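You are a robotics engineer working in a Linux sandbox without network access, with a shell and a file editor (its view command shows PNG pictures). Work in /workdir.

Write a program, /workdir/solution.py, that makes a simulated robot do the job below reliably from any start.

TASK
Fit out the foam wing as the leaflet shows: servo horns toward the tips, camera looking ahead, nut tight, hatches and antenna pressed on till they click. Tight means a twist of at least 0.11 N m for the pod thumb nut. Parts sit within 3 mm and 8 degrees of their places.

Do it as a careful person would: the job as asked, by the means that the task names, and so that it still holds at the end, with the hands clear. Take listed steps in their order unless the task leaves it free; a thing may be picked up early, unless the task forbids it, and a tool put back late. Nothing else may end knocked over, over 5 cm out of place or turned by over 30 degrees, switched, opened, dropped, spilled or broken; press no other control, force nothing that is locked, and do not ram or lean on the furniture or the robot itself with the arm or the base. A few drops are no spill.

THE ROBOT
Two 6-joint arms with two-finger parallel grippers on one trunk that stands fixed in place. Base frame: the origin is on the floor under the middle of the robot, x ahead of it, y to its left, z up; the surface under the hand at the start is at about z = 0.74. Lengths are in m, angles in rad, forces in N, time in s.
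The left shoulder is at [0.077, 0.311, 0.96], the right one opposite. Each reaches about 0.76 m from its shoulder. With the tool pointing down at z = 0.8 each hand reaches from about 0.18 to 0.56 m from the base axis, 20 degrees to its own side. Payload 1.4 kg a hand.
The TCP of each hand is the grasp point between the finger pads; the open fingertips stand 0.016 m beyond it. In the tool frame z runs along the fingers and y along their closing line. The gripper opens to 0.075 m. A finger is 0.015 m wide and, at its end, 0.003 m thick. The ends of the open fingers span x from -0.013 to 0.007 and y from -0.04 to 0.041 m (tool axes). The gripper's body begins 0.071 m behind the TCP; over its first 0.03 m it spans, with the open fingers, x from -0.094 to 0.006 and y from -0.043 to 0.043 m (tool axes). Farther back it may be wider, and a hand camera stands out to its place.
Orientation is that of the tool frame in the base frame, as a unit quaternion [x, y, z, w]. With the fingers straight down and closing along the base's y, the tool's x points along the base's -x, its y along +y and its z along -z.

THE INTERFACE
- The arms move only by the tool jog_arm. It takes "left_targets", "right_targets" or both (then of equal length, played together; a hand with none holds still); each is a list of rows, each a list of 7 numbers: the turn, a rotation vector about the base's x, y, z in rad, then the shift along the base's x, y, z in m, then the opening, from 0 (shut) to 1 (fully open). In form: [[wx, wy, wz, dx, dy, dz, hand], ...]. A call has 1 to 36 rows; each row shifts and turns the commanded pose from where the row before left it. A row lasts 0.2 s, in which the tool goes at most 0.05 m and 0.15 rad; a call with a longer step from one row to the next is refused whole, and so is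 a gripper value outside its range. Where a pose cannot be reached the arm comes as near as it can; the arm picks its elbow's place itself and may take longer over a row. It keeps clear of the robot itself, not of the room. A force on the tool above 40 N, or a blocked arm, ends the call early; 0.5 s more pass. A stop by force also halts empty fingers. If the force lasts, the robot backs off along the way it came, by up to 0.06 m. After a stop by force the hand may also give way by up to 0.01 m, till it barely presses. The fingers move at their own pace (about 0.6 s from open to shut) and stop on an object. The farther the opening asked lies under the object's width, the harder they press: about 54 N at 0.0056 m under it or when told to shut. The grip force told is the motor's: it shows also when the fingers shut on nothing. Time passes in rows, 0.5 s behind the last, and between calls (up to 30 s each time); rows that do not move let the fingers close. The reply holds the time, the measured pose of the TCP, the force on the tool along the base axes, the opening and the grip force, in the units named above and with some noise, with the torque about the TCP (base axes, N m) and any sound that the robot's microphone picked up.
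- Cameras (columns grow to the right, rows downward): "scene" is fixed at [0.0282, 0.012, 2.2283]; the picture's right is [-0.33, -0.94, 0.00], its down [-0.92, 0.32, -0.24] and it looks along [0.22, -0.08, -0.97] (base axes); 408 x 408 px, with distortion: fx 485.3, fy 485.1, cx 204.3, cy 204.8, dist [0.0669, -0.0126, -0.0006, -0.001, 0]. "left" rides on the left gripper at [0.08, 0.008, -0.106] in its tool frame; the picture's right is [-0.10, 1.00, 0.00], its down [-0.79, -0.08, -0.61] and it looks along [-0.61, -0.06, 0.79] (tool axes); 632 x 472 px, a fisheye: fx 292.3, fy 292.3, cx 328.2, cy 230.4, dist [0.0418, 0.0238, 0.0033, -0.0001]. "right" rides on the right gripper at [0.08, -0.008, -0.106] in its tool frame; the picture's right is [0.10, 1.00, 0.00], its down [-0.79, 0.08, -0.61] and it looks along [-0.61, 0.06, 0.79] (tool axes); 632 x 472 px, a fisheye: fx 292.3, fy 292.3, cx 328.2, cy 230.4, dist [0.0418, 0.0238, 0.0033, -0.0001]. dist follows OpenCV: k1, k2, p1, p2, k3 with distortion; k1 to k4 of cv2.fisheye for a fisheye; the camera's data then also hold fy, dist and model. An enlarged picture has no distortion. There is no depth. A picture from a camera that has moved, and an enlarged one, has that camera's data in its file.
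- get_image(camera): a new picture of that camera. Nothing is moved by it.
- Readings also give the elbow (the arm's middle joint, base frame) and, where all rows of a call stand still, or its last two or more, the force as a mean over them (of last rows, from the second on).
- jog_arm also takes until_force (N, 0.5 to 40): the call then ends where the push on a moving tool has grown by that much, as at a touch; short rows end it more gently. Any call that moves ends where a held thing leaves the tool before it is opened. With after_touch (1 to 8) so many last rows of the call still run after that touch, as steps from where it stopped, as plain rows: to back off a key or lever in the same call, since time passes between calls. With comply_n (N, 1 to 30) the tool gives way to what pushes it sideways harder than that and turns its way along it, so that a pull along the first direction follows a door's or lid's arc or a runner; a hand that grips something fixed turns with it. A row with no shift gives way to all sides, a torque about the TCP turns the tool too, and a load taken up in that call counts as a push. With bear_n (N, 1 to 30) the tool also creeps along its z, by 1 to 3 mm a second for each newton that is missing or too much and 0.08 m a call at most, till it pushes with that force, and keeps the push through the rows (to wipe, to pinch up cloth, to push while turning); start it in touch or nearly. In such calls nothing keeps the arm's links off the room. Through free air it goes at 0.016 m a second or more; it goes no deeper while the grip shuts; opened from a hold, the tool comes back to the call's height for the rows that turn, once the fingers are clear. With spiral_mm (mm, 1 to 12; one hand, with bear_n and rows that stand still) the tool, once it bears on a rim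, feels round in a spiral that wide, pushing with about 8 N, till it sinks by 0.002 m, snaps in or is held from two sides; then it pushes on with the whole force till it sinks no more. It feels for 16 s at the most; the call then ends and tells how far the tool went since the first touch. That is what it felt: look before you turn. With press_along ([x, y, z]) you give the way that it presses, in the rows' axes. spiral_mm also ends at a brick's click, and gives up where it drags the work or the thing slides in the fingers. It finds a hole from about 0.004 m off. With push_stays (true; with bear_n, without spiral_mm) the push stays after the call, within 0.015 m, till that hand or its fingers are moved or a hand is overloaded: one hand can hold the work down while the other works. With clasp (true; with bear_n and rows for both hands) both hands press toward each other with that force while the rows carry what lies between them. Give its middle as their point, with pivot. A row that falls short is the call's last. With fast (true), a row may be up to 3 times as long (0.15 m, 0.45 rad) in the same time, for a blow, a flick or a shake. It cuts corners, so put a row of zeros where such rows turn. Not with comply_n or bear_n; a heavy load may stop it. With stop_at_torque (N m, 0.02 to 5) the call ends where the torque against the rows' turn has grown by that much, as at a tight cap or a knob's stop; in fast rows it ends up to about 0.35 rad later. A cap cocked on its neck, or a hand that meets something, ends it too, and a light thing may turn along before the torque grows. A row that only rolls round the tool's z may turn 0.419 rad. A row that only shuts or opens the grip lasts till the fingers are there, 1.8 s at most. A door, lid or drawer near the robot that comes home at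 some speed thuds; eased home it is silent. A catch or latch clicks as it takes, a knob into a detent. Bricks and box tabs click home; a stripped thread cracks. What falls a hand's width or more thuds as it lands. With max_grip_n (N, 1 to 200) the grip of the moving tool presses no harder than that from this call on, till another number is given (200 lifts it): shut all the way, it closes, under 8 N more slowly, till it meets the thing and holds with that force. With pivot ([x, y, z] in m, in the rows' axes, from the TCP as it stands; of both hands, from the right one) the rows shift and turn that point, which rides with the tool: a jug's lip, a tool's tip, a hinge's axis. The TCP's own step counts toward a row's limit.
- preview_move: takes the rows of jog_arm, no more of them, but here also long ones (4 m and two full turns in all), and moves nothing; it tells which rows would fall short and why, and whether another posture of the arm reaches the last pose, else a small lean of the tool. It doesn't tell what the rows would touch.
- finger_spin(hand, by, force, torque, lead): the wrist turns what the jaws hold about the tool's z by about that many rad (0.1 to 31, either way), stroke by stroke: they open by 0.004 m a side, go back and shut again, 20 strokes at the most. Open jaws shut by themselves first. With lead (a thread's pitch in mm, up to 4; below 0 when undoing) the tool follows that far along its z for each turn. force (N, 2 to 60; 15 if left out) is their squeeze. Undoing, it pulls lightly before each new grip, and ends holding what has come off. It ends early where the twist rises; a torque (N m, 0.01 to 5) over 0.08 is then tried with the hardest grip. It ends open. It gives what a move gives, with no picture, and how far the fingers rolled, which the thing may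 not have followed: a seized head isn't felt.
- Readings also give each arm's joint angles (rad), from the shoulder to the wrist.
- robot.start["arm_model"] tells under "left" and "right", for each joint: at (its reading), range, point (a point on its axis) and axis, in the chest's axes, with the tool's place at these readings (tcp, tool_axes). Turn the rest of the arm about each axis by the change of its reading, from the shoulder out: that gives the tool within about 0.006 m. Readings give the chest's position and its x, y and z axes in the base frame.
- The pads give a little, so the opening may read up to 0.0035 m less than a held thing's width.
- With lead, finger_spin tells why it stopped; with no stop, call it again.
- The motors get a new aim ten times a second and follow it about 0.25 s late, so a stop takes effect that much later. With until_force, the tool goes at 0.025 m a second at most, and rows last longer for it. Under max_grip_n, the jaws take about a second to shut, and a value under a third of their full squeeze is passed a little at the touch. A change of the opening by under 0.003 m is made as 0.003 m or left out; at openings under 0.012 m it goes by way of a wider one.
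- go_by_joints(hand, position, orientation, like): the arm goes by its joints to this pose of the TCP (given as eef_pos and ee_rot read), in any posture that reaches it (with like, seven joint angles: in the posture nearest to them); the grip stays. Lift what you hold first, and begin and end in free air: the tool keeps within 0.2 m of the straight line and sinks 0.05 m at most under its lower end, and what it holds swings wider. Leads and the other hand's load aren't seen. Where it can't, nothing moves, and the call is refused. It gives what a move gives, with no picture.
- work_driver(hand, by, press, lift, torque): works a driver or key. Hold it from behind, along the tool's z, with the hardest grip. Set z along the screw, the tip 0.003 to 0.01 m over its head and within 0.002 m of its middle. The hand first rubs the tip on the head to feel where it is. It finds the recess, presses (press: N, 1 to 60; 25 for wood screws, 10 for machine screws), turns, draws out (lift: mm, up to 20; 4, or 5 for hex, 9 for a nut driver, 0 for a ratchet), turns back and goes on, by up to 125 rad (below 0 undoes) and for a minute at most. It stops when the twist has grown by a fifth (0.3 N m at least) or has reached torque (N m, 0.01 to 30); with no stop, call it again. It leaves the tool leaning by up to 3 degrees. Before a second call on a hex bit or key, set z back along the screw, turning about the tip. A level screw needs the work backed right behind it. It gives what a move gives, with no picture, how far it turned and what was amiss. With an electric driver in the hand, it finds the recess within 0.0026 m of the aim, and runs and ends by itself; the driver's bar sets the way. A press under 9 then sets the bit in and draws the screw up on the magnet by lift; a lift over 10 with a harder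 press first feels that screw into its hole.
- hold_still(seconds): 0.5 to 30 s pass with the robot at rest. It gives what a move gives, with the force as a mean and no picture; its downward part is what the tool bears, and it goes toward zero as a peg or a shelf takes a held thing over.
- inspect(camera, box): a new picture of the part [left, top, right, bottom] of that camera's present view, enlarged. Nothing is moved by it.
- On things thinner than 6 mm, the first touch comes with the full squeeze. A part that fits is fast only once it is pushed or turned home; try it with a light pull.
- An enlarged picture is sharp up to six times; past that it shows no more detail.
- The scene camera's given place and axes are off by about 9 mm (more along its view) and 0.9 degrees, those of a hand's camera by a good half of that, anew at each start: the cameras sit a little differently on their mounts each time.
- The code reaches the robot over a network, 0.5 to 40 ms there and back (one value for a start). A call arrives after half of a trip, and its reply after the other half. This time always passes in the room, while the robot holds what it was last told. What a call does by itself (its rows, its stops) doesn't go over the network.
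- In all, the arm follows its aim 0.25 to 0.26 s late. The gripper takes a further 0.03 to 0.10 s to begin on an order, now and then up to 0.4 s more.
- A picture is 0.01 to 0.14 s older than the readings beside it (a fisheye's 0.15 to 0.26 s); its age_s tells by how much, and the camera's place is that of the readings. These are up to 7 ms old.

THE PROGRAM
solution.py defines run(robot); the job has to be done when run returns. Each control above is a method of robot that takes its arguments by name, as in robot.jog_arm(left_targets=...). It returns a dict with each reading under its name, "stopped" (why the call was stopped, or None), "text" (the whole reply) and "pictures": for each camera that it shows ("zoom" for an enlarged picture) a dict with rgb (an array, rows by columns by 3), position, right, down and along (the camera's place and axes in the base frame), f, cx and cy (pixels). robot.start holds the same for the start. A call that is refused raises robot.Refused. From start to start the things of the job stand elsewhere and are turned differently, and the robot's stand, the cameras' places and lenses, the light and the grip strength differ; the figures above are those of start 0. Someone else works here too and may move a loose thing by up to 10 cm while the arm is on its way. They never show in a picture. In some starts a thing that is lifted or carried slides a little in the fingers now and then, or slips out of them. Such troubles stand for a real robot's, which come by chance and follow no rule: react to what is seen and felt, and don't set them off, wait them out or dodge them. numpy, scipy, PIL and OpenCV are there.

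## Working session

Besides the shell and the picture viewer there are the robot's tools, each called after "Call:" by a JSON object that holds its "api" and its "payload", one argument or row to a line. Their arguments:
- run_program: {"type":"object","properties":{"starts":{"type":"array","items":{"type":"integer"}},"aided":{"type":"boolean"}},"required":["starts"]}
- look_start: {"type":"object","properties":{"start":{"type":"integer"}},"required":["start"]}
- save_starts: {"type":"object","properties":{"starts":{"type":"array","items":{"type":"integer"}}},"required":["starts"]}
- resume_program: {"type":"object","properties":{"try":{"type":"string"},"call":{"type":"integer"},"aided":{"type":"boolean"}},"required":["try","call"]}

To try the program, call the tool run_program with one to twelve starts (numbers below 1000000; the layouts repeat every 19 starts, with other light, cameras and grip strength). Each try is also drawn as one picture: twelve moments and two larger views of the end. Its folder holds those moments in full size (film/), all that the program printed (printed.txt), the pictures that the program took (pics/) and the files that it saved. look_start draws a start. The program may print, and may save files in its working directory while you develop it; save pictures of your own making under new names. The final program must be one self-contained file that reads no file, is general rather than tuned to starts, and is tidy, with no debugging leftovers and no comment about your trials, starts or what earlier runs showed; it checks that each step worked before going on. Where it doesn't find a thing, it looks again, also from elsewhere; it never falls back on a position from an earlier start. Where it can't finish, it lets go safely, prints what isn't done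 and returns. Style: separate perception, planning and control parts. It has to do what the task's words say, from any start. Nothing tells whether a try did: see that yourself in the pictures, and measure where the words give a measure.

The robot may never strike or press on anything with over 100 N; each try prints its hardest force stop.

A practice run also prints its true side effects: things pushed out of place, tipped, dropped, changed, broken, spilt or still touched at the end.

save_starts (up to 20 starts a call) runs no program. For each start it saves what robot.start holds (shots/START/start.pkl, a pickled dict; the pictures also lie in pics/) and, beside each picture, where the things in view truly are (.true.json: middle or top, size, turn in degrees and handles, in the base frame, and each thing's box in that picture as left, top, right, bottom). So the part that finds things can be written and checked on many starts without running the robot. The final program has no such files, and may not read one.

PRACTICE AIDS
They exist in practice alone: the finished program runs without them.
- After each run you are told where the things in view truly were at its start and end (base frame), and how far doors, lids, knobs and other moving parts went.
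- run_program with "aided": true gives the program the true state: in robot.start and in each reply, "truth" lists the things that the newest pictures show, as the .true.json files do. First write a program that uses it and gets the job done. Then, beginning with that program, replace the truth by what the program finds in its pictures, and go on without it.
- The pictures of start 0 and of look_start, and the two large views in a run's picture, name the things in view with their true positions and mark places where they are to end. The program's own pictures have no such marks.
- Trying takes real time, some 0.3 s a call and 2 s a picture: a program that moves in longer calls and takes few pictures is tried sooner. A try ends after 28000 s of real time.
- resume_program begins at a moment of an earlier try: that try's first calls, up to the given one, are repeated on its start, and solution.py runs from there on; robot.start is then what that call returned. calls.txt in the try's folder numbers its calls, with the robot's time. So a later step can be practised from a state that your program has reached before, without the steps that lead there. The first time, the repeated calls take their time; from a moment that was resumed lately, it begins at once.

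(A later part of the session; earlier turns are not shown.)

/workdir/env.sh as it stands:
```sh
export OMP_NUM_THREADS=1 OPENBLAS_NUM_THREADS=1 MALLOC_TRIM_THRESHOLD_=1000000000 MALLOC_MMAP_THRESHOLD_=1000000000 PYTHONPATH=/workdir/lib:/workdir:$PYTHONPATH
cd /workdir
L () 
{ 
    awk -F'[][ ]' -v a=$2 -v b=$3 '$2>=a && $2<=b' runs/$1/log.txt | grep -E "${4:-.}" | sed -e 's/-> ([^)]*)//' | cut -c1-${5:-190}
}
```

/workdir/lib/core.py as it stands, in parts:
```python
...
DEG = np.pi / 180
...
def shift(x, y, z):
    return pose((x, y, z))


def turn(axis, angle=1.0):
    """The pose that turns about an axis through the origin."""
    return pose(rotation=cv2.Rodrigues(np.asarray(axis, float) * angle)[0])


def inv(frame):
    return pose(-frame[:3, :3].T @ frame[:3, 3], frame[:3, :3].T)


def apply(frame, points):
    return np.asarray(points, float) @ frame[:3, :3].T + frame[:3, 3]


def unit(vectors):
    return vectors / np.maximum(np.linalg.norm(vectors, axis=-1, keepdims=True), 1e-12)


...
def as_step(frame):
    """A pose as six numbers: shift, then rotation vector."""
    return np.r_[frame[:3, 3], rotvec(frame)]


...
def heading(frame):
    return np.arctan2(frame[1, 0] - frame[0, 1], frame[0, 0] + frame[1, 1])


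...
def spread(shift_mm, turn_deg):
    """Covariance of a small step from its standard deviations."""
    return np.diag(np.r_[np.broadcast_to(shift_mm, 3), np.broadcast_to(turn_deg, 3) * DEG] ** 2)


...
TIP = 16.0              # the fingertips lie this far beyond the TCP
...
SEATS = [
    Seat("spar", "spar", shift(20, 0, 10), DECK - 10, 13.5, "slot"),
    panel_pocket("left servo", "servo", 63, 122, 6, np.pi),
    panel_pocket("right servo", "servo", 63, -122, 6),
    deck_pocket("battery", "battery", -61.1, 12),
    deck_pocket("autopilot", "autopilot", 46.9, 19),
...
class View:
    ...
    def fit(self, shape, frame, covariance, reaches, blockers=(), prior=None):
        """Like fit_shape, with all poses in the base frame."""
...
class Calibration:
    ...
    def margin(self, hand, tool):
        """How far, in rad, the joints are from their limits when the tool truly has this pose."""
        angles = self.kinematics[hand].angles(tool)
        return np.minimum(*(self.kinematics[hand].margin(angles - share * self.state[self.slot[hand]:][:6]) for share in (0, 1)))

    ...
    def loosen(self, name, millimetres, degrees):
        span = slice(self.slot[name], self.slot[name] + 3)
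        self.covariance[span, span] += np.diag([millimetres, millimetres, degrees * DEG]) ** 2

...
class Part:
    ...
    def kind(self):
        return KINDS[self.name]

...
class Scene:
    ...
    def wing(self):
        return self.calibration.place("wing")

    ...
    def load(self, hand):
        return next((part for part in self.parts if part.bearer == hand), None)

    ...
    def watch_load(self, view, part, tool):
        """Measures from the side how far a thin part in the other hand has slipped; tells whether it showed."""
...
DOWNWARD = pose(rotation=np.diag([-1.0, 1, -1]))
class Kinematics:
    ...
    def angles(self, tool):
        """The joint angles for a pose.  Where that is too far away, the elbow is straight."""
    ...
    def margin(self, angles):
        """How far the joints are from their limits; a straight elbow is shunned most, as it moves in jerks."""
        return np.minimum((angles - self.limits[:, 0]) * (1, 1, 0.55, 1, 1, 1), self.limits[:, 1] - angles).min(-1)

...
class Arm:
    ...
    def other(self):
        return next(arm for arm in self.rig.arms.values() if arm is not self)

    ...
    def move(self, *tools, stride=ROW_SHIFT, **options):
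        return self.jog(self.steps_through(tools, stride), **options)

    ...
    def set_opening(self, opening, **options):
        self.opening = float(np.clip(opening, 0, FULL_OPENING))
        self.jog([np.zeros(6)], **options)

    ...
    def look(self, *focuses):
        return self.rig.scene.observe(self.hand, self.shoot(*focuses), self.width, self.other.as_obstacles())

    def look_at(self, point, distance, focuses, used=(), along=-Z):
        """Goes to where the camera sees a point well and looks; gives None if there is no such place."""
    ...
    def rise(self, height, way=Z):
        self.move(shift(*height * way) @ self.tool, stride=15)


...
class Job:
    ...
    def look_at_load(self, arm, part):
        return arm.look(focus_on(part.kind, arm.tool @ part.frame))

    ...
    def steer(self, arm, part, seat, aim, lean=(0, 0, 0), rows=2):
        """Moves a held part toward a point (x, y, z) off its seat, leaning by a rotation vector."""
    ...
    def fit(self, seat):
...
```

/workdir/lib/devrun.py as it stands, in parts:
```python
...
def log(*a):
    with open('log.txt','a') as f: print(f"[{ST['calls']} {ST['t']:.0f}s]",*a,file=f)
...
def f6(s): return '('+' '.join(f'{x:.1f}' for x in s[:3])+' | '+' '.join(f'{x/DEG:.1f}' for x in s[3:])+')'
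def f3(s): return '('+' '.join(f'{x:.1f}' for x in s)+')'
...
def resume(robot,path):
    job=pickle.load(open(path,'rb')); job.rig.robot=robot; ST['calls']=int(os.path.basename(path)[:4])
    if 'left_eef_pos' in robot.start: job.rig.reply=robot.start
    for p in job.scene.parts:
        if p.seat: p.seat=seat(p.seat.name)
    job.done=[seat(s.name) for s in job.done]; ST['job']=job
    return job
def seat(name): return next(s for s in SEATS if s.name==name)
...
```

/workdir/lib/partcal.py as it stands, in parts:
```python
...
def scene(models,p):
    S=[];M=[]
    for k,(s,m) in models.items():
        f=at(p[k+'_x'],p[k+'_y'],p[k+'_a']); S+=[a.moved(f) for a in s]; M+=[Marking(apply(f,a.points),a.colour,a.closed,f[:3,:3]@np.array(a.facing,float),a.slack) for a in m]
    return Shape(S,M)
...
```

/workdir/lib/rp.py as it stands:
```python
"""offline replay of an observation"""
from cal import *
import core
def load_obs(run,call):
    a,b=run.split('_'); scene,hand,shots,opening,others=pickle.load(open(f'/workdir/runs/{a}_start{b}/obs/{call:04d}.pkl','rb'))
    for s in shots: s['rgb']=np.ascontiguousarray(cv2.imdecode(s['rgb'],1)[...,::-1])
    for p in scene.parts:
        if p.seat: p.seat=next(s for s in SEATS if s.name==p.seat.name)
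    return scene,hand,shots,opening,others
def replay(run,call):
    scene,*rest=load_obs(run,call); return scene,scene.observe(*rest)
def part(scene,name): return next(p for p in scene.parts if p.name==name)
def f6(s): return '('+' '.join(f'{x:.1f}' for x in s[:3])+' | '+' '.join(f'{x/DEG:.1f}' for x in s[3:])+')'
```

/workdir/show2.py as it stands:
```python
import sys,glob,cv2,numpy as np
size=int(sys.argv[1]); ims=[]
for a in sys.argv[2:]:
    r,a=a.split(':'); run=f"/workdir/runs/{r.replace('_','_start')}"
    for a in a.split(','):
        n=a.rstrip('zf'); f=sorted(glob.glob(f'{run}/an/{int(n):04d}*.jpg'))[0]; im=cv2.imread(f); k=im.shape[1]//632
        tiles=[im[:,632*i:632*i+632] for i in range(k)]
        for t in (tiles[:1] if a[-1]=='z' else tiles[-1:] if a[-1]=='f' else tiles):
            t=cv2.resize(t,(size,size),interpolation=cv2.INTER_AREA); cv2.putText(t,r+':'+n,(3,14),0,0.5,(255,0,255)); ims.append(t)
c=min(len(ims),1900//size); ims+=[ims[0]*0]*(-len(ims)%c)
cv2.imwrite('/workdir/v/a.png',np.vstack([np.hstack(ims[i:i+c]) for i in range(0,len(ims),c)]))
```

```bash
cd /workdir; cat src/d_fit.py; sed -n 1,110p src/e_search.py
```

```text
# ======================================================================================
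# Perception: pictures, colours and the fit of a shape to the edges in a picture
# ======================================================================================

# Hue in degrees, its tolerance, and the usual saturation, in the measure of colour_features.
HUES = {"blue": (-116, 22, 0.75), "yellow": (82, 14, 1.0), "gold": (79, 16, 0.85), "green": (168, 24, 0.55),
        "red": (33, 14, 1.0), "crimson": (12, 14, 0.95), "purple": (-55, 25, 0.75), "teal": (-148, 20, 0.8),
        "orange": (62, 12, 1.0), "tray": (68, 30, 0.19), "table": (178, 25, 0.25)}
GLARE = 5.3     # above this log brightness, yellow bleaches


def colour_features(rgb):
    """Log brightness, saturation and hue of balanced colours."""
    logs = np.log(np.maximum(rgb, 0) + np.float32(10))
    a = (logs[..., 0] - logs[..., 1]) * np.float32(0.7071)
    b = (logs[..., 0] + logs[..., 1] - 2 * logs[..., 2]) * np.float32(0.4082)
    return logs.mean(-1), np.hypot(a, b), np.degrees(np.arctan2(b, a))


def colour_lean(features, colour):
    """How much a colour leans toward the named one; a step of 1 is a clear difference."""
    brightness, saturation, hue = features
    if colour in HUES:
        centre, tolerance, usual = HUES[colour]
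        match = np.exp(-0.5 * (wrap(hue - centre, 360) / (1.5 * tolerance)) ** 2)
        glare = 8 * np.maximum(brightness - GLARE, -0.15) if colour == "yellow" else 0
        return 4 * np.minimum(saturation / usual, 1.3) * match + glare
    if colour == "black":
        return -4 * brightness - 5 * saturation
    if colour == "hollow":
        return -7 * brightness
    if colour == "tan":
        return 3 * brightness
    if colour == "foam":
        return 2 * brightness - 6 * saturation
    return 4 * brightness - 8 * saturation


def ramp(values, zero, one):
    return np.clip((values - zero) / (one - zero), 0, 1)


def colour_match(features, colour):
    """From 0 to 1, how well a colour fits the named one."""
    brightness, saturation, hue = features
    if colour in HUES:
        centre, tolerance, usual = HUES[colour]
        match = ramp(np.abs(wrap(hue - centre, 360)), 1.7 * tolerance, 0.9 * tolerance)
        bleached = 0.75 * ramp(brightness, GLARE, GLARE + 0.08) * ramp(np.abs(hue - 88), 16, 10) if colour == "yellow" else 0
        match = match * ramp(saturation / (1 - bleached), 0.3 * usual, 0.55 * usual)
        return match * ramp(saturation, 2.6 * usual, 1.8 * usual) if usual < 0.3 else match
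    warm = ramp(np.abs(hue - 65), 45, 25)
    if colour == "black":
        return ramp(brightness, 4.7, 4.35) * ramp(saturation - 0.17 * warm, 0.2, 0.12)
    if colour == "tan":
        return ramp(brightness, 4.6, 5.0) * warm * ramp(saturation, 0.08, 0.15) * ramp(saturation, 0.55, 0.4)
    if colour == "foam":
        return ramp(brightness, 4.3, 4.7) * ramp(saturation, 0.17, 0.1)
    return ramp(brightness, 4.7, 5.0) * ramp(saturation + 0.04 * warm, 0.175, 0.115)


class Picture:
    """A picture with its lens.  Points are given in the camera's frame."""

    def __init__(self, data, balance=(1, 1, 1)):
        self.rgb = np.asarray(data["rgb"], np.float32) * np.asarray(balance, np.float32)
        self.focal = np.array([data["f"], data.get("fy", data["f"])], float)
        self.centre = np.array([data["cx"], data["cy"]], float) - 0.5
        self.bend = np.r_[1, data["dist"]] if data.get("model") == "fisheye" else None
        self.size = np.array(self.rgb.shape[1::-1])
        self.blurred = {}

    def project(self, points):
        if self.bend is None:
            return points[..., :2] / np.maximum(points[..., 2:], 1e-3) * self.focal + self.centre
        off_axis = np.maximum(np.hypot(points[..., 0], points[..., 1]), 1e-9)
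        angle = np.arctan2(off_axis, points[..., 2])
        scale = angle * np.polynomial.polynomial.polyval(angle ** 2, self.bend) / off_axis
        return points[..., :2] * scale[..., None] * self.focal + self.centre

    def rays(self, pixels):
        flat = (np.asarray(pixels, float) - self.centre) / self.focal
        if self.bend is None:
            return unit(np.concatenate([flat, np.ones_like(flat[..., :1])], -1))
        radius = np.maximum(np.linalg.norm(flat, axis=-1, keepdims=True), 1e-9)
        angle = radius
        for _ in range(8):
            angle = radius / np.polynomial.polynomial.polyval(angle ** 2, self.bend)
        return np.concatenate([flat / radius * np.sin(angle), np.cos(angle)], -1)

    def holds(self, points, border=3):
        pixels = self.project(points)
        inside = np.all((pixels > border) & (pixels < self.size - 1 - border), -1)
        return inside & (points[..., 2] > 0.42 * np.linalg.norm(points, axis=-1))

    def pixel_size(self, points):
        """Millimetres that one pixel covers at these points."""
        distance = np.linalg.norm(points, axis=-1)
        return (distance if self.bend is not None else np.abs(points[..., 2]) ** 1.5 / distance ** 0.5) / self.focal[0]

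    def sample(self, points, blur=0.7):
        blur = round(blur, 1)
        if blur not in self.blurred:
            self.blurred[blur] = cv2.GaussianBlur(self.rgb, (0, 0), blur)
        pixels = self.project(points).astype(np.float32).reshape(len(points), -1, 2)
        colours = cv2.remap(self.blurred[blur], pixels, None, cv2.INTER_LINEAR, borderMode=cv2.BORDER_REPLICATE)
        return colours.reshape(points.shape)


@dataclass
class Edges:
    """Edge points of a shape, each with the image edges that it may be."""
    index: np.ndarray       # which of the shape's edge points
    points: np.ndarray      # in the shape's frame
    planes: np.ndarray      # per candidate, the normal of the plane through the camera and the image edge
    merit: np.ndarray       # per candidate, from 0 to 1
    sigma: np.ndarray
    weight: np.ndarray
    crease: np.ndarray


def find_edges(pictures, shape, frame, reach, blockers=(), choices=3):
    """Searches across the shape's visible edges, each in the sharpest picture that shows it.
    `frame` is the shape's pose in the camera's frame; blockers are (shape, pose, margin)."""
    eye = inv(frame)[:3, 3]
    local, along, normal, shows, crease = shape.contour(eye)
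    points = apply(frame, local)
    sizes = np.array([np.where(picture.holds(points), picture.pixel_size(points), np.inf) for picture in pictures])
    index = np.flatnonzero(shows & np.isfinite(sizes.min(0)))
    probe = local[index] + 0.15 * normal[index] * (shape.owner[shape.edge[index]] >= 0)[:, None]
    hidden = shape.hides(eye, probe)
    hidden &= np.arange(len(shape.solids)) != shape.owner[shape.edge[index]][:, None]
    index = index[~hidden.any(1)]
    for other, other_frame, margin in blockers:
        back = inv(other_frame)
        index = index[~other.hides(back[:3, 3], apply(back, points[index]), margin, 0.5 + 2 * margin).any(1)]
    found = []
    for number, picture in enumerate(pictures):
        mine = index[sizes.argmin(0)[index] == number]
        if not len(mine):
            continue
        pixel = sizes[number, mine]
        stride = np.maximum(pixel * 0.8, reach / 12)
        half = int(np.clip(np.ceil(reach / stride.min()), 3, 12)) + 3
        tangent, across = along[mine] @ frame[:3, :3].T, normal[mine] @ frame[:3, :3].T
        line = points[mine, None] + (np.arange(-half, half + 1) * stride[:, None])[..., None] * across[:, None]
        width = (0.33 * shape.length[mine])[:, None, None] * tangent[:, None]
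        blur = max(0.7, 0.6 * float(np.median(stride / pixel)))
        profile = sum(picture.sample(line + side * width, blur) for side in (-1, 0, 1)) / 3
        slope = np.linalg.norm(profile[:, 2:] - profile[:, :-2], axis=-1)[:, 1:-1]
        features, lean = colour_features(profile), np.zeros(profile.shape[:2])
        colours = shape.colour[shape.edge[mine]]
        for colour in set(colours):
            lean[colours == colour] = colour_lean([f[colours == colour] for f in features], colour)
        fall = lean[:, 1:-5] - lean[:, 5:-1]
        before, strength, after = slope[:, :-2], slope[:, 1:-1], slope[:, 2:]
        merit = strength / (strength + 25) * ((strength >= before) & (strength > after) & (strength > 5))
        merit *= np.where(crease[mine, None], 0.6, np.clip(fall, 0.02, 1))
        best = np.argsort(-merit, 1)[:, :choices]
        peak = 0.5 * (before - after) / np.minimum(before - 2 * strength + after, -1e-6)
        offset = (best + np.clip(np.take_along_axis(peak, best, 1), -0.5, 0.5) - (half - 3)) * stride[:, None]
        planes = unit(np.cross(tangent[:, None], points[mine, None] + offset[..., None] * across[:, None]))
        planes *= np.sign(dot(planes, across[:, None]))[..., None]
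        edge = shape.edge[mine]
        slack = shape.slack[edge] + crease[mine] * (0.1 + 0.4 * shape.radius[edge])
        found.append((mine, local[mine], planes, np.take_along_axis(merit, best, 1),
                      np.hypot(slack, 0.5 * stride), np.minimum(shape.length[mine] / 3, 1), crease[mine]))
    return Edges(*(np.concatenate(column) for column in zip(*found))) if found else None


@dataclass
class Fit:
    frame: np.ndarray
    information: np.ndarray     # inverse covariance of a small step in the shape's own axes, from the edges alone
    support: float = 0.0        # share of the visible outline that lies on a fitting image edge
    seen: float = 0.0           # length of the visible outline
    edges: Edges = None


def fit_shape(pictures, shape, guess, covariance, reaches, blockers=(), prior=None):
    """Moves the shape from `guess` onto the image edges.  `covariance` tells how far it may lie from
    the prior pose (the guess, if none is given), in the shape's own axes."""
    frame, prior, stiffness = guess, guess if prior is None else prior, np.linalg.inv(covariance)
    fit = Fit(guess, np.zeros((6, 6)))
    for reach in reaches:
        edges = find_edges(pictures, shape, frame, reach, blockers)
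        if edges is None:
            return Fit(frame, np.zeros((6, 6)))
        for scale in reach * np.array([0.6, 0.45, 0.3, 0.2, 0.15, 0.1]):
            planes = edges.planes @ frame[:3, :3]
            miss = dot(edges.planes, apply(frame, edges.points)[:, None])
            width = np.hypot(scale, 1.5 * edges.sigma)[:, None]
            likely = edges.merit * np.exp(-0.5 * (miss / width) ** 2)
            likely /= likely.sum(1, keepdims=True) + 0.12
            weight = (likely * (edges.weight / (edges.sigma ** 2 + 0.1 * scale ** 2))[:, None]).ravel()
            rows = np.concatenate([planes, np.cross(edges.points[:, None], planes)], -1).reshape(-1, 6)
            information = 0.3 * (rows.T * weight) @ rows
            pull = 0.3 * (rows.T * weight) @ miss.ravel() + stiffness @ as_step(inv(prior) @ frame)
            frame = frame @ from_step(-np.linalg.solve(information + stiffness, pull))
        length = shape.length[edges.index] * ~edges.crease
        fit = Fit(frame, information, likely.sum(1) @ length / max(length.sum(), 1e-6), length.sum(), edges)
    return fit


# ======================================================================================
# Perception: searching a view for the wing, the trays and the parts
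# ======================================================================================


@dataclass
class View:
    """The pictures that one hand's camera took from one place."""
    pictures: list
    camera: np.ndarray          # the camera's pose in the base frame, as well as it is known
    blockers: list              # the hand and its load, as (shape, pose in the camera's frame, margin)
    hand: str = None
    read: np.ndarray = None     # the tool's pose as the arm read it

    def behind(self, things):
        """The same view, less what these (shape, pose) cover."""
        extra = [(shape, inv(self.camera) @ frame, 0) for shape, frame in things]
        return View(self.pictures, self.camera, self.blockers + extra, self.hand, self.read)

    def colours(self, points, blur=0.7):
        """The colours at points of the base frame, and whether these are in sight."""
        local = apply(inv(self.camera), points).reshape(-1, points.shape[-2], 3)
        colours, shown = np.zeros(local.shape, np.float32), np.zeros(local.shape[:2], bool)
        for picture in sorted(self.pictures, key=lambda picture: picture.focal[0]):
            holds = picture.holds(local, 1)
            colours[holds] = picture.sample(local, blur)[holds]
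            shown |= holds
        return colours.reshape(points.shape), (shown & self.unblocked(local)).reshape(points.shape[:-1])

    def free(self):
        """A map over the directions of sight: 1 where the blockers leave the view free."""
        mask = np.ones((640, 640), np.uint8)
        for shape, frame, _ in self.blockers:
            for solid in shape.solids:
                ends = solid.corners[solid.edges[:, :2]]
                points = np.vstack([ends[:, 0] + t * (ends[:, 1] - ends[:, 0]) for t in (0, 0.3, 0.7, 1)])
                cv2.fillConvexPoly(mask, cv2.convexHull(sight_map(apply(frame, points)).round().astype(np.int32)), 0)
        return cv2.erode(mask, None)

    def unblocked(self, local):
        return cv2.remap(self.free, sight_map(local), None, cv2.INTER_NEAREST) > 0

    def fit(self, shape, frame, covariance, reaches, blockers=(), prior=None):
        """Like fit_shape, with all poses in the base frame."""
        back = inv(self.camera)
        blockers = self.blockers + [(other, back @ place, margin) for other, place, margin in blockers]
        fit = fit_shape(self.pictures, shape, back @ frame, covariance, reaches, blockers,
                        None if prior is None else back @ prior)
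        fit.frame = self.camera @ fit.frame
        return fit


def sight_map(points):
    rays = unit(points)
    return (320 + 420 * rays[..., :2] / (1 + rays[..., 2:])).astype(np.float32)


WORK_AREA = (40, 860, -800, 800)
CELL = 5.0


def table_grid(height, cell):
    """Points on a level plane over the work area; rows run along x and columns along y."""
    x, y = np.meshgrid(np.arange(*WORK_AREA[:2], cell), np.arange(*WORK_AREA[2:], cell), indexing="ij")
    return np.stack([x, y, np.full_like(x, height)], -1)


def top_view(view, height, cell=CELL):
    colours, shown = view.colours(table_grid(height, cell), 1.0)
    return colour_features(colours), shown


def best_placement(evidence, patterns, headings):
    """Slides and turns patterns over maps of evidence; gives the best pose on the table and its score."""
    size, best = len(patterns[0]), (np.eye(4), -1.0)
    for angle in headings:
        spin = cv2.getRotationMatrix2D((size // 2, size // 2), np.degrees(angle), 1)
        score = sum(cv2.filter2D(layer.astype(np.float32), -1, cv2.warpAffine(pattern, spin, (size, size)),
                                 borderType=cv2.BORDER_CONSTANT) for layer, pattern in zip(evidence, patterns))
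        row, column = np.unravel_index(score.argmax(), score.shape)
        if score[row, column] > best[1]:
            best = shift(WORK_AREA[0] + row * CELL, WORK_AREA[2] + column * CELL, TABLE) @ turn(Z, angle), score[row, column]
    return best


def pattern_grid(radius):
    steps = np.arange(-int(radius / CELL), int(radius / CELL) + 1) * CELL
    return np.meshgrid(steps, steps, indexing="ij")


def balanced(inside, outside):
    return (inside / inside.sum() - outside / outside.sum()).astype(np.float32)


def search_wing(view):
    """A rough pose of the wing from its foam and its orange stripes, with a score up to 1."""
    x, y = pattern_grid(270)
    span = np.abs(y)
    body = (span < 220) & (x > leading_edge(span)) & (x < trailing_edge(span)) | (span < 22) & (np.abs(x) < 140)
    orange = body & (span > 52) & ((x > hinge_line(span)) | (np.abs(span - 173) < 13))
    around = cv2.dilate(body.astype(np.uint8), None, iterations=4) > body
    features, shown = top_view(view, TABLE + 14)
    evidence = [colour_match(features, colour) * shown for colour in ("foam", "orange")]
    patterns = [balanced(body & ~orange, around) / 2, balanced(orange, (body | around) & ~orange) / 2]
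    return best_placement(evidence, patterns, np.arange(-180, 180, 7.5) * DEG)


def search_tray(view, wing, side):
    """A rough pose of a tray on one side of the wing from its outline, with a score up to 1."""
```

```bash
cd /workdir; source env.sh; cat > solution.py <<'EOF'
import sys,os; sys.path[:0]=['/workdir/lib','/workdir']; os.environ['OMP_NUM_THREADS']=os.environ['OPENBLAS_NUM_THREADS']='1'
from devrun import *
@guarded
def run(robot):
    job=resume(robot,glob.glob('/workdir/runs/021_start0/cp/0093*')[0]); s=ST['seat']=seat('thumb nut')
    arm=job.arms['right']; scene=job.scene; part=scene.load('right'); C=scene.calibration; arm.grip_width=17.7
    part.frame=part.frame@shift(0,0,-2); part.gripped=part.frame
    def axis(): return scene.wing@s.frame
    def rolled(tool,a): return axis()@turn(Z,a)@inv(axis())@tool
    def hd(t): return heading(t@inv(DOWNWARD))/DEG
    def tq(): return log('   torque',arm.rig.reply['right_wrist_torque'],'z over seat %.2f'%(apply(inv(axis())@arm.tool,(0,0,TIP))[2]),'tip',f3(apply(inv(axis())@arm.tool,(0,0,TIP))),'hd %.0f'%hd(arm.tool))
    job.steer(arm,part,s,np.array([0,0,25.]))
    t=arm.tool; angles=np.arange(-180,181,5)*DEG
    m=C.margin('right',np.array([rolled(t,a) for a in angles])); ok=angles[m>0.12]; log('range',hd(t),ok.min()/DEG,ok.max()/DEG,len(ok))
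    hi,lo=ok.max(),ok.min(); span=min(hi-lo,200*DEG)
    arm.move(*[rolled(t,a) for a in np.linspace(0,hi,12)[1:]])
    job.look_at_load(arm,part)
    job.steer(arm,part,s,np.array([0,0,14.]),rows=3)
    job.look_at_load(arm,part)
    point=apply(axis(),(0,0,10))
    def side():
        return arm.other.look_at(point,260,[(point,25)],[],unit(np.array([0,-1,-0.6])))
    v=side(); scene.watch_load(v,part,arm.tool)
    job.steer(arm,part,s,np.array([0,0,9.]),rows=3)
    job.steer(arm,part,s,np.array([0,0,5.]),rows=3); tq()
    job.steer(arm,part,s,np.array([0,0,3.]),rows=3); tq()
    side()
    for k in range(4):
        t=arm.tool
        for j in range(2):
            t=arm.tool; r=arm.move(*[rolled(t,a) for a in np.linspace(0,-span/2,8)[1:]],bear_n=3,stop_at_torque=0.15); tq()
            if r: break
        side()
        arm.set_opening(24); t=arm.tool; arm.rise(12); side()
        up=arm.tool; tip=apply(inv(axis())@t,(0,0,TIP))
        back=hi0=None
        m=C.margin('right',np.array([rolled(up,a) for a in np.arange(0,260,5)*DEG])); hi=(np.argmin(m>0.12)-1)*5*DEG
        arm.move(*[rolled(up,a) for a in np.linspace(0,hi,12)[1:]]); arm.look((point,25))
        goal=arm.tool; tipn=apply(inv(axis())@goal,(0,0,TIP)); 
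        goal=shift(*scene.wing[:3,:3]@(np.array([0,0,tip[2]])-tipn))@goal
        arm.move(shift(0,0,5)@goal,stride=4); arm.move(goal,stride=2.5); tq()
        arm.set_opening(0); tq()
    side()
EOF
```

```text
(no output)
```

Call:
{"api": "resume_program", "payload": {
  "try": "021_start0",
  "call": 93,
  "aided": true
}}

```text
start 0: the program ran to its end; ended at 227 s after 80 calls; force stops 0; side effects: wing nut is still touched; picture: runs/023_start0/film.png
truly, at the start (base frame, m): foam wing middle [0.391, -0.112, 0.758], turned -89.0 degrees; carbon spar middle [0.407, -0.394, 0.75], turned -2.0 degrees; wing battery middle [0.314, 0.284, 0.756], turned -93.0 degrees; radio receiver middle [0.283, 0.213, 0.751], turned 99.0 degrees; autopilot module middle [0.394, 0.28, 0.752], turned -93.0 degrees; motor driver middle [0.335, 0.223, 0.751], turned -93.0 degrees; wing camera middle [0.449, 0.215, 0.757], turned -93.0 degrees; satellite receiver middle [0.391, 0.218, 0.752], turned -93.0 degrees; video transmitter middle [0.452, 0.277, 0.755], turned -93.0 degrees; servo middle [0.293, 0.171, 0.756], turned -93.0 degrees; servo middle [0.349, 0.168, 0.756], turned -93.0 degrees; wing fin middle [0.424, 0.167, 0.783], turned -93.0 degrees; wing fin middle [0.505, 0.162, 0.783], turned -93.0 degrees; motor pod middle [0.505, 0.244, 0.759], turned -93.0 degrees; nose hatch middle [0.335, -0.452, 0.753], turned -92.0 degrees; tail hatch middle [0.462, -0.457, 0.752], turned -92.0 degrees
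truly, at the end (base frame, m): foam wing middle [0.377, -0.106, 0.758], turned -97.0 degrees; carbon spar middle [0.407, -0.394, 0.75], turned -2.0 degrees; wing battery middle [0.314, 0.284, 0.756], turned -93.0 degrees; radio receiver middle [0.283, 0.213, 0.751], turned 99.0 degrees; autopilot module middle [0.394, 0.28, 0.752], turned -93.0 degrees; motor driver middle [0.335, 0.223, 0.751], turned -93.0 degrees; wing camera middle [0.449, 0.215, 0.757], turned -93.0 degrees; satellite receiver middle [0.391, 0.218, 0.752], turned -93.0 degrees; video transmitter middle [0.452, 0.277, 0.755], turned -93.0 degrees; servo middle [0.293, 0.171, 0.756], turned -93.0 degrees; servo middle [0.348, 0.168, 0.756], turned -93.0 degrees; wing fin middle [0.423, 0.167, 0.783], turned -93.0 degrees; wing fin middle [0.505, 0.162, 0.783], turned -93.0 degrees; motor pod middle [0.503, -0.122, 0.782], turned -98.0 degrees; nose hatch middle [0.335, -0.452, 0.753], turned -92.0 degrees; tail hatch middle [0.462, -0.457, 0.752], turned -92.0 degrees
```

```bash
cd /workdir; source env.sh; cut -c1-210 runs/023_start0/log.txt | sed -e 's/-> ([^)]*)//' | grep -v "^\[[0-9]* [0-9]*s\] L " | head -90; ls runs/023_start0/an
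```

```text
[94 132s] R 2r (0.7 -1.0 -11.0)  F (0.0 -0.2 0.0) w16.0 rel (1.3 1.4 24.9 | -0.7 -0.4 0.2)  
[94 132s] range -74.90704676066935 -180.0 180.0 46
[95 138s] R 23r (5.6 5.6 2.1)  F (1.3 0.5 0.2) w16.0 rel (-1.6 -3.7 20.4 | 0.3 0.6 -0.2)  
[97 138s] look R wing (-1.3 -2.7 -2.6 | -0.3 -0.2 -0.2) load 0.55 (2.1 -0.1 -3.0 | -0.5 -0.6 -0.0) rel (-2.5 -8.3 20.8 | 0.5 1.1 -0.4) not in truth
[98 140s] R 3r (2.0 8.4 -6.8)  F (0.7 -0.1 0.6) w16.0 rel (1.2 0.7 17.6 | 1.2 -0.5 -0.2)  
[100 140s] look R wing (0.0 -0.0 0.2 | 0.0 0.0 0.0) load 0.54 (1.1 -0.3 -1.7 | 0.3 0.4 0.0) rel (1.8 -0.4 19.6 | 0.9 -0.9 -0.2) not in truth
[103 147s] look L wing (1.3 2.4 0.7 | -0.1 -0.1 0.2)
[103 147s] watch True (0.5 0.0 -1.7 | -0.0 -8.3 -0.0)
[104 150s] R 3r (-2.2 3.0 -12.2)  F (-0.7 -1.3 1.4) w16.0 rel (-0.3 0.4 9.2 | 0.2 0.0 -0.0)  
[105 151s] R 3r (0.3 -0.3 -4.3)  F (-0.4 -0.8 0.4) w16.0 rel (0.5 0.8 6.1 | 0.3 0.0 -0.0)  
[105 151s]    torque [0.0, 0.01, 0.02] z over seat 6.61 tip (-0.3 5.6 6.6) hd 105
[106 152s] R 3r (-0.4 -0.8 -3.1)  F (0.2 0.2 1.0) w16.0 rel (0.7 0.8 4.8 | 0.3 0.0 -0.0)  
[106 152s]    torque [0.06, 0.05, 0.0] z over seat 5.32 tip (-0.1 5.6 5.3) hd 105
[109 154s] look L wing (-2.2 -0.9 -0.3 | -0.0 0.1 -0.2)
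[110 157s] R 13r (2.2 -14.0 -2.5)  F (1.3 3.7 7.5) w16.0 rel (2.5 -0.5 4.1 | 0.6 -1.1 -3.0) {'bear_n': 3, 'stop_at_torque': 0.15} right hand out of reach, approached as far as the arm can
[110 157s]    torque [0.09, 0.04, -0.02] z over seat 4.66 tip (4.5 4.0 4.7) hd 72
[111 158s] R 13r (-5.8 -15.9 -2.5)  F (0.2 -0.2 1.9) w16.0 rel (1.2 -0.5 4.5 | 0.4 -1.0 -4.7) {'bear_n': 3, 'stop_at_torque': 0.15} right hand out of reach, approached as far as the arm c
[111 158s]    torque [0.08, 0.03, 0.0] z over seat 5.05 tip (3.3 3.9 5.0) hd 70
[114 164s] look L wing (0.2 0.5 1.0 | 0.1 -0.0 0.1)
[115 166s] R 1r (0.0 0.0 0.0)  F (0.7 2.2 4.5) w24.0 rel (2.2 -0.5 1.9 | 0.3 -1.2 -4.9)  
[116 167s] R 1r (-0.1 0.1 12.0)  F (1.1 1.4 2.6) w24.0 rel (1.9 -0.6 0.7 | 0.3 -1.3 -4.9)  right hand out of reach, approached as far as the arm can: row 1 (row 1: joint 4 at its end (1 i
[119 169s] look L wing (-0.4 0.4 0.8 | -0.2 0.1 0.2)
[120 171s] R 1r (-0.1 -0.6 -0.2)  F (-0.8 0.4 2.1) w24.0 rel (0.1 -1.6 0.4 | 0.4 -1.5 -6.8)  
[122 171s] look R wing (-2.4 1.5 0.8 | -0.2 -0.5 0.1) load 0.52 (-1.3 -1.6 -2.4 | -0.2 0.9 -0.2) rel (-0.3 0.7 3.6 | -0.5 -1.5 -6.6) not in truth
[123 173s] R 2r (0.1 -4.2 5.7)  F (-0.6 0.0 -0.1) w24.0 rel (-2.6 -2.0 5.0 | -0.8 -1.0 -6.8)  
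[124 174s] R 2r (2.2 -1.5 -0.6)  F (-0.2 0.9 0.3) w24.0 rel (-2.2 -4.6 5.6 | -0.9 -0.8 -7.1)  
[124 174s]    torque [-0.02, -0.02, 0.0] z over seat 3.73 tip (-1.8 -1.1 3.7) hd 68
[125 175s] R 1r (0.0 0.0 0.0)  F (-0.5 1.3 2.5) w16.0 rel (-2.2 -4.7 5.8 | -0.7 -0.8 -6.9)  
[125 175s]    torque [-0.04, 0.0, -0.02] z over seat 3.92 tip (-1.8 -1.2 3.9) hd 68
[126 175s] R 13r (-4.3 -3.4 -2.4)  F (0.2 -0.5 1.4) w16.0 rel (-5.0 -6.7 5.2 | -0.8 -0.8 3.1) {'bear_n': 3, 'stop_at_torque': 0.15} right hand out of reach, approached as far as the arm c
[126 175s]    torque [0.1, 0.12, 0.02] z over seat 3.35 tip (-4.3 -3.1 3.3) hd 63
[127 176s] R 13r (-3.4 2.1 -2.4)  F (0.4 0.2 0.1) w16.0 rel (-5.9 -6.9 5.3 | -0.7 -0.8 1.1) {'bear_n': 3, 'stop_at_torque': 0.15} right hand out of reach, approached as far as the arm can
[127 176s]    torque [0.02, 0.18, 0.02] z over seat 3.50 tip (-5.1 -3.4 3.5) hd 61
[130 181s] look L wing (2.2 0.9 -1.8 | -0.1 -0.2 0.1)
[131 183s] R 1r (0.0 0.0 0.0)  F (-0.2 -1.0 -0.8) w24.0 rel (-6.2 -6.8 5.4 | -0.7 -0.7 1.1)  
[132 184s] R 1r (-0.2 0.0 12.0)  F (-0.5 -0.3 -1.1) w24.0 rel (-6.2 -6.8 5.4 | -0.7 -0.7 1.1)  right hand out of reach, approached as far as the arm can: row 1 (row 1: joint 4 at its end 
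[135 186s] look L wing (-1.9 1.3 -0.3 | 0.0 0.1 0.2)
[136 188s] R 1r (-0.4 0.4 -0.2)  F (1.1 1.0 2.6) w24.0 rel (-6.9 -4.9 4.7 | -0.3 -1.1 -1.8)  
[138 188s] look R wing (2.1 1.8 -0.1 | -0.0 0.1 0.2) load 0.55 (-6.0 -1.9 -0.4 | -0.1 1.3 0.1) rel (-0.3 0.7 4.4 | -1.3 -0.2 -1.8) not in truth
[139 191s] R 2r (3.7 0.1 5.7)  F (0.6 0.2 -0.2) w24.0 rel (0.1 0.1 7.8 | -1.2 -0.3 -1.7)  
[140 192s] R 2r (3.3 0.6 -2.8)  F (-1.0 -0.3 0.9) w24.0 rel (0.1 0.1 7.8 | -1.2 -0.3 -1.7)  right hand out of reach, approached as far as the arm can: row 1 (row 1: joint 4 at its end (1 
[140 192s]    torque [0.03, -0.01, 0.01] z over seat 6.33 tip (-3.4 -0.3 6.3) hd 58
[141 193s] R 1r (0.0 0.0 0.0)  F (0.1 0.8 0.9) w16.0 rel (0.8 -0.3 7.0 | -1.3 -0.5 -1.7)  
[141 193s]    torque [0.06, 0.1, 0.04] z over seat 5.49 tip (-2.8 -0.7 5.5) hd 58
[142 194s] R 13r (-2.6 -1.2 -2.2)  F (-0.6 -0.3 -0.3) w16.0 rel (-1.3 -1.8 6.9 | -1.4 -0.3 -4.2) {'bear_n': 3, 'stop_at_torque': 0.15} right hand out of reach, approached as far as the ar
[142 194s]    torque [0.01, 0.05, 0.06] z over seat 5.36 tip (-4.9 -2.0 5.4) hd 55
[143 195s] R 13r (-1.5 2.6 -2.2)  F (0.3 1.6 1.4) w16.0 rel (-2.0 -2.0 7.0 | -1.0 -0.5 -6.7) {'bear_n': 3, 'stop_at_torque': 0.15} right hand out of reach, approached as far as the arm ca
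[143 195s]    torque [-0.03, 0.13, 0.0] z over seat 5.51 tip (-5.6 -2.1 5.5) hd 53
[146 196s] look L wing (1.8 0.3 0.0 | -0.0 -0.0 0.6)
[147 199s] R 1r (0.0 0.0 0.0)  F (0.3 0.8 -0.3) w24.0 rel (-0.7 -2.1 5.7 | -1.2 -0.0 -6.3)  
[148 200s] R 1r (-0.2 0.1 12.0)  F (-0.6 0.4 0.6) w24.0 rel (-0.5 -2.1 5.7 | -1.2 -0.0 -6.3)  right hand out of reach, approached as far as the arm can: row 1 (row 1: joint 4 at its end (
[150 200s] look L wing (-2.0 1.1 0.0 | 0.0 0.0 0.3)
[151 202s] R 1r (-0.3 0.3 -0.1)  F (-0.8 -1.6 1.0) w24.0 rel (-2.8 -0.6 5.3 | -1.5 -0.5 4.2)  
[153 202s] look R wing (1.4 0.3 -1.9 | 0.1 0.0 2.2) load 0.56 (-0.7 -0.1 0.1 | -0.1 1.0 0.0) rel (-1.0 0.1 3.1 | -2.0 0.2 6.4) not in truth
[154 206s] R 3r (4.7 0.4 7.4)  F (-1.4 -0.6 -0.1) w24.0 rel (0.1 0.4 4.9 | -1.7 -0.0 6.4)  right hand out of reach, approached as far as the arm can: row 1 (row 1: joint 4 at its end (1 i
[155 207s] R 2r (3.6 0.2 0.6)  F (-0.6 -0.2 1.2) w24.0 rel (0.2 0.1 5.0 | -1.7 -0.0 6.4)  right hand out of reach, approached as far as the arm can: row 2 (row 2: joint 4 at its end (1 is
[155 207s]    torque [0.02, 0.01, 0.03] z over seat 3.63 tip (-3.7 -0.2 3.6) hd 48
[156 208s] R 1r (0.0 0.0 0.0)  F (1.1 0.8 1.4) w16.0 rel (0.9 0.0 5.0 | -1.7 -0.3 6.3)  
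[156 208s]    torque [0.06, 0.09, 0.05] z over seat 3.69 tip (-3.0 -0.2 3.7) hd 48
[157 209s] R 13r (-1.7 -0.3 -2.0)  F (1.0 0.6 0.4) w16.0 rel (-0.0 -1.0 5.3 | -1.5 -0.4 1.9) {'bear_n': 3, 'stop_at_torque': 0.15} right hand out of reach, approached as far as the arm ca
[157 209s]    torque [0.13, 0.12, 0.02] z over seat 3.90 tip (-4.0 -1.0 3.9) hd 44
[158 209s] R 13r (-1.3 2.2 -1.9)  F (1.6 1.1 1.0) w16.0 rel (-1.6 -1.8 5.3 | -1.3 -0.3 -0.8) {'bear_n': 3, 'stop_at_torque': 0.15} right hand out of reach, approached as far as the arm ca
[158 209s]    torque [0.12, 0.12, 0.07] z over seat 3.97 tip (-5.5 -1.5 4.0) hd 41
[161 212s] look L wing (-2.9 -2.3 0.8 | 0.1 0.1 2.9)
[162 214s] R 1r (0.0 0.0 0.0)  F (0.2 0.4 1.1) w24.0 rel (0.7 -0.4 4.7 | -1.5 -0.2 1.1)  
[163 215s] R 1r (-0.3 -0.0 12.0)  F (-0.8 -0.3 0.2) w24.0 rel (-2.5 -2.0 7.9 | -1.8 0.4 0.9)  
[165 215s] look L wing (-4.9 1.1 -0.1 | -0.0 -0.0 1.8)
[166 218s] R 1r (-0.3 0.2 -0.2)  F (-0.3 -0.1 0.9) w24.0 rel (-2.9 1.1 8.2 | -1.9 0.2 2.5)  right hand out of reach, approached as far as the arm can: row 1 (row 1: joint 4 at its end (1 
[168 218s] look R wing (2.5 -0.9 0.6 | 0.1 -0.0 0.4) load 0.57 (-2.4 0.1 8.1 | 0.3 -6.0 0.2) rel (1.7 2.2 0.6 | 2.3 -4.2 3.0) not in truth
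[169 223s] R 2r (3.9 -0.6 0.9)  F (0.1 0.1 -0.5) w24.0 rel (6.3 3.7 8.4 | 3.0 -5.2 2.8)  
[170 224s] R 5r (-0.2 -1.4 -11.8)  F (-0.5 -0.2 0.9) w24.0 rel (4.5 2.4 2.2 | 2.7 -4.7 2.8)  right hand out of reach, approached as far as the arm can: row 4 (row 4: joint 4 at its end (1
[170 224s]    torque [-0.01, -0.06, 0.0] z over seat 9.04 tip (-1.7 0.4 9.0) hd 40
[171 225s] R 1r (0.0 0.0 0.0)  F (-0.9 -0.4 -0.2) w16.0 rel (4.6 2.0 1.5 | 2.6 -4.5 2.8)  
[171 225s]    torque [0.04, 0.0, 0.02] z over seat 8.38 tip (-1.5 -0.0 8.4) hd 40
[173 225s] look L wing (0.9 -0.9 0.1 | -0.0 -0.0 -0.3)
0097.jpg
0100.jpg
0103.jpg
0109.jpg
0114.jpg
0119.jpg
0122.jpg
0130.jpg
0135.jpg
0138.jpg
0146.jpg
0150.jpg
0153.jpg
0161.jpg
0165.jpg
0168.jpg
0173.jpg
```

```bash
cd /workdir; source env.sh; python3 show2.py 380 023_0:103z,109z,114z,119z,130z,146z,161z,165z,173z,100z; python3 - <<'EOF'
from rp import *
scene,*_=load_obs('023_0',100); C=scene.calibration; s=[s for s in SEATS if s.kind=='nut'][0]
print(C.state[15:21]/DEG)
for d in (0,30,60):
  for tilt in (0,10,20,30):
    ax=shift(-d,0,0)@scene.wing@s.frame; p=ax[:3,3]+(0,0,5); b=math.atan2(*(p-C.kinematics['right'].base)[1::-1])
    a=np.arange(-120,121,20)
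    T=np.array([shift(*p)@turn(Z,b+x*DEG)@turn(Y,-tilt*DEG)@DOWNWARD@shift(0,0,-TIP) for x in a])
    print(d,tilt,'%.0f'%np.linalg.norm((p-C.kinematics['right'].base)[:2]),' '.join('%5.2f'%m for m in C.margin('right',T)))
print(C.kinematics['right'].limits)
EOF
```

```text
[-1.2  -0.65  1.54 -0.59 -1.52  5.57]
0 0 469  0.05  0.41  0.37  0.30  0.23  0.18  0.16  0.18  0.23  0.30  0.37  0.31 -0.05
0 10 469 -0.02  0.34  0.42  0.42  0.42  0.42  0.42  0.42  0.42  0.42  0.41  0.24 -0.12
0 20 469 -0.10  0.26  0.44  0.51  0.56  0.59  0.60  0.59  0.56  0.51  0.44  0.16 -0.20
0 30 469 -0.20  0.16  0.46  0.58  0.67  0.72  0.74  0.72  0.67  0.58  0.46  0.07 -0.29
30 0 442  0.06  0.41  0.49  0.43  0.38  0.35  0.34  0.35  0.38  0.43  0.49  0.32 -0.04
30 10 442 -0.02  0.34  0.53  0.53  0.53  0.53  0.53  0.53  0.53  0.53  0.53  0.24 -0.12
30 20 442 -0.10  0.25  0.55  0.61  0.65  0.68  0.69  0.68  0.65  0.61  0.53  0.16 -0.20
30 30 442 -0.20  0.16  0.55  0.67  0.75  0.80  0.82  0.80  0.75  0.67  0.45  0.06 -0.30
60 0 415  0.06  0.42  0.59  0.54  0.50  0.47  0.46  0.47  0.50  0.54  0.59  0.32 -0.04
60 10 415 -0.02  0.34  0.62  0.62  0.62  0.62  0.62  0.62  0.62  0.62  0.60  0.24 -0.11
60 20 415 -0.11  0.25  0.62  0.69  0.73  0.76  0.77  0.76  0.73  0.69  0.52  0.15 -0.20
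60 30 415 -0.21  0.15  0.54  0.75  0.83  0.88  0.89  0.88  0.83  0.75  0.45  0.05 -0.31
[[-2.4   2.4 ]
 [-1.54  2.06]
 [ 0.44  3.05]
 [-1.54  1.54]
 [ 0.03  3.11]
 [-2.06  2.06]]
```

View /workdir/v/a.png

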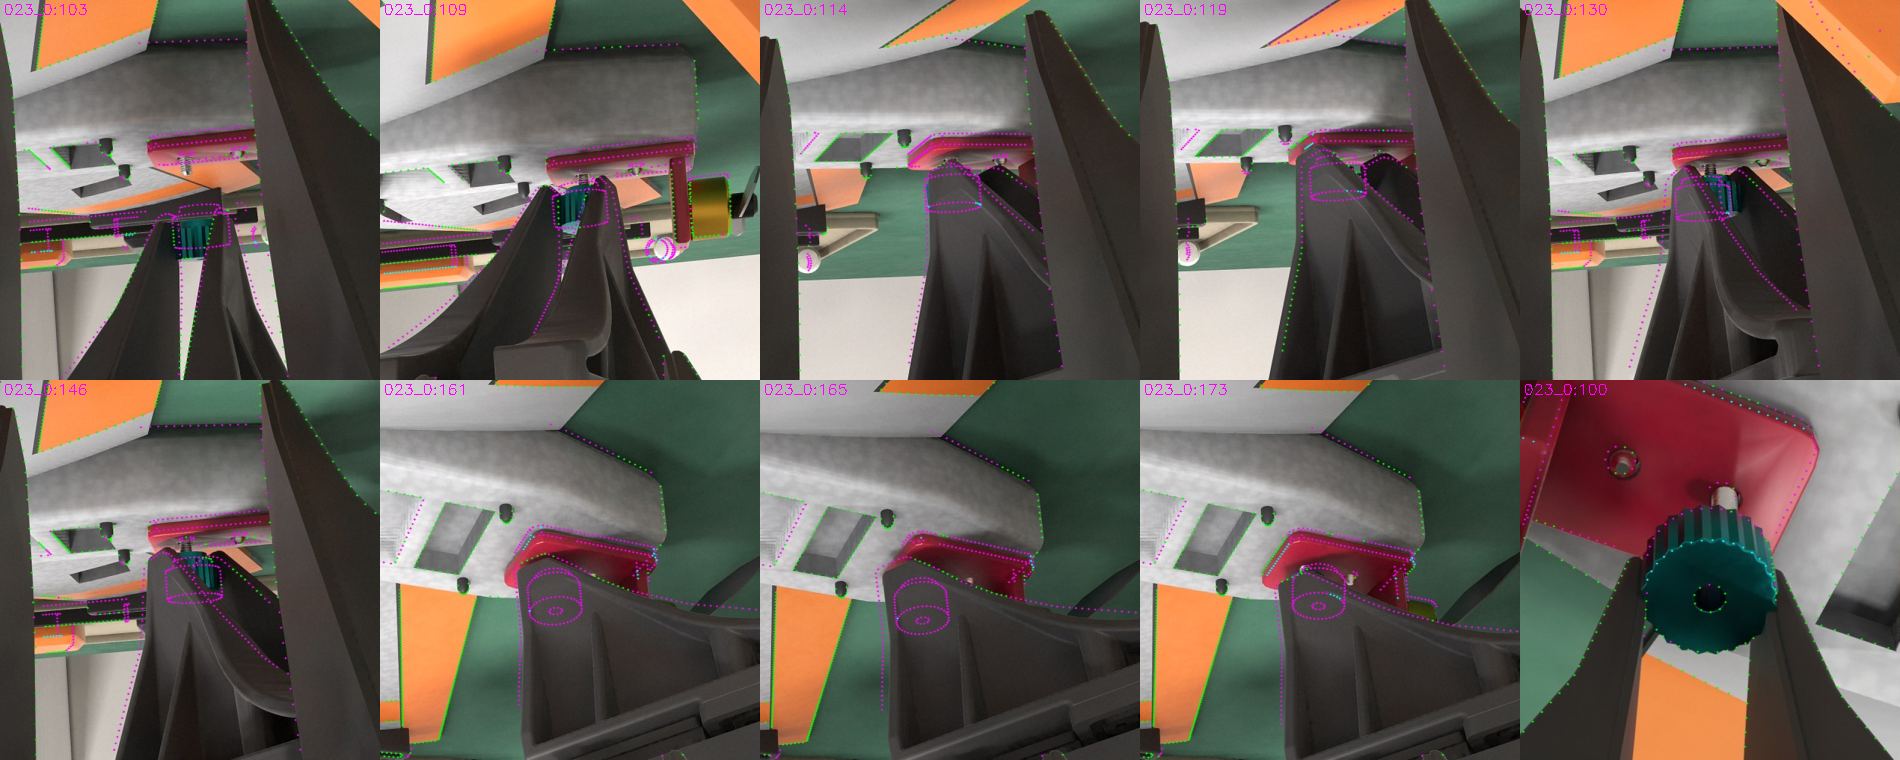

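```bash
cd /workdir; source env.sh; cat > solution.py <<'EOF'
import sys,os; sys.path[:0]=['/workdir/lib','/workdir']; os.environ['OMP_NUM_THREADS']=os.environ['OPENBLAS_NUM_THREADS']='1'
from devrun import *
@guarded
def run(robot):
    job=resume(robot,glob.glob('/workdir/runs/021_start0/cp/0093*')[0]); s=ST['seat']=seat('thumb nut')
    arm=job.arms['right']; scene=job.scene; part=scene.load('right'); C=scene.calibration; arm.grip_width=17.7; part.kind.thin=True
    part.frame=part.gripped@shift(0,0,-2); part.gripped=part.frame; log('in hand',f6(as_step(inv(part.frame))))
    def axis(): return scene.wing@s.frame
    def rolled(tool,a): return axis()@turn(Z,a)@inv(axis())@tool
    def hd(t): return heading(t@inv(DOWNWARD))/DEG
    def tq(): return log('   torque',arm.rig.reply['right_wrist_torque'],'tip',f3(apply(inv(axis())@arm.tool,(0,0,TIP))),'hd %.0f'%hd(arm.tool),'wing',f3((*scene.wing[:2,3],heading(scene.wing)/DEG)))
    def sweep(t,to,**k): return arm.move(*[rolled(t,a) for a in np.linspace(0,(to-hd(t))*DEG,12)[1:]],**k)
    job.steer(arm,part,s,np.array([0,0,22.]))
    sweep(arm.tool,100)
    job.look_at_load(arm,part)
    job.steer(arm,part,s,np.array([0,0,14.]),rows=3)
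    job.look_at_load(arm,part)
    point=apply(axis(),(0,0,10))
    def side(): return arm.other.look_at(point,260,[(point,25)],[],unit(np.array([0,-1,-0.6])))
    for z in (9,5,2.): job.steer(arm,part,s,np.array([0,0,z]),rows=3); tq()
    job.look_at_load(arm,part); side()
    sweep(arm.tool,-70,bear_n=3,stop_at_torque=0.12); tq()
    job.look_at_load(arm,part)
    part.bearer,part.frame,part.seat='wing',shift(0,0,3)@s.frame,s
    def grip(head,z): return axis()@shift(0,0,z)@turn(Z,head*DEG-heading(scene.wing))@turn(Y,-15*DEG)@DOWNWARD@shift(1,0,-TIP)
    for k in range(12):
        arm.set_opening(26); tq()
        arm.move(shift(0,0,7)@arm.tool,*[grip(h,12) for h in np.linspace(hd(arm.tool),100,12)[1:]]); tq()
        C.loosen('wing',3,1)
        v=arm.look((apply(axis(),(0,0,10)),25))
        f=v.fit(part.kind.shape,axis()@shift(0,0,2),spread((0.05,0.05,3),0.1),(3,1.5,0.8)); log('NUT h %.2f support %.2f'%((inv(axis())@f.frame)[2,3],f.support))
        part.frame=inv(scene.wing)@f.frame
        arm.move(grip(100,5.5),stride=3); tq()
        arm.set_opening(0); tq()
        r=sweep(arm.tool,-70,stop_at_torque=0.1); tq()
        if r: break
    C.loosen('wing',3,3); arm.look((apply(axis(),(0,0,10)),25)); tq()
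    arm.set_opening(26); arm.rise(30); side()
EOF
```

```text
(no output)
```

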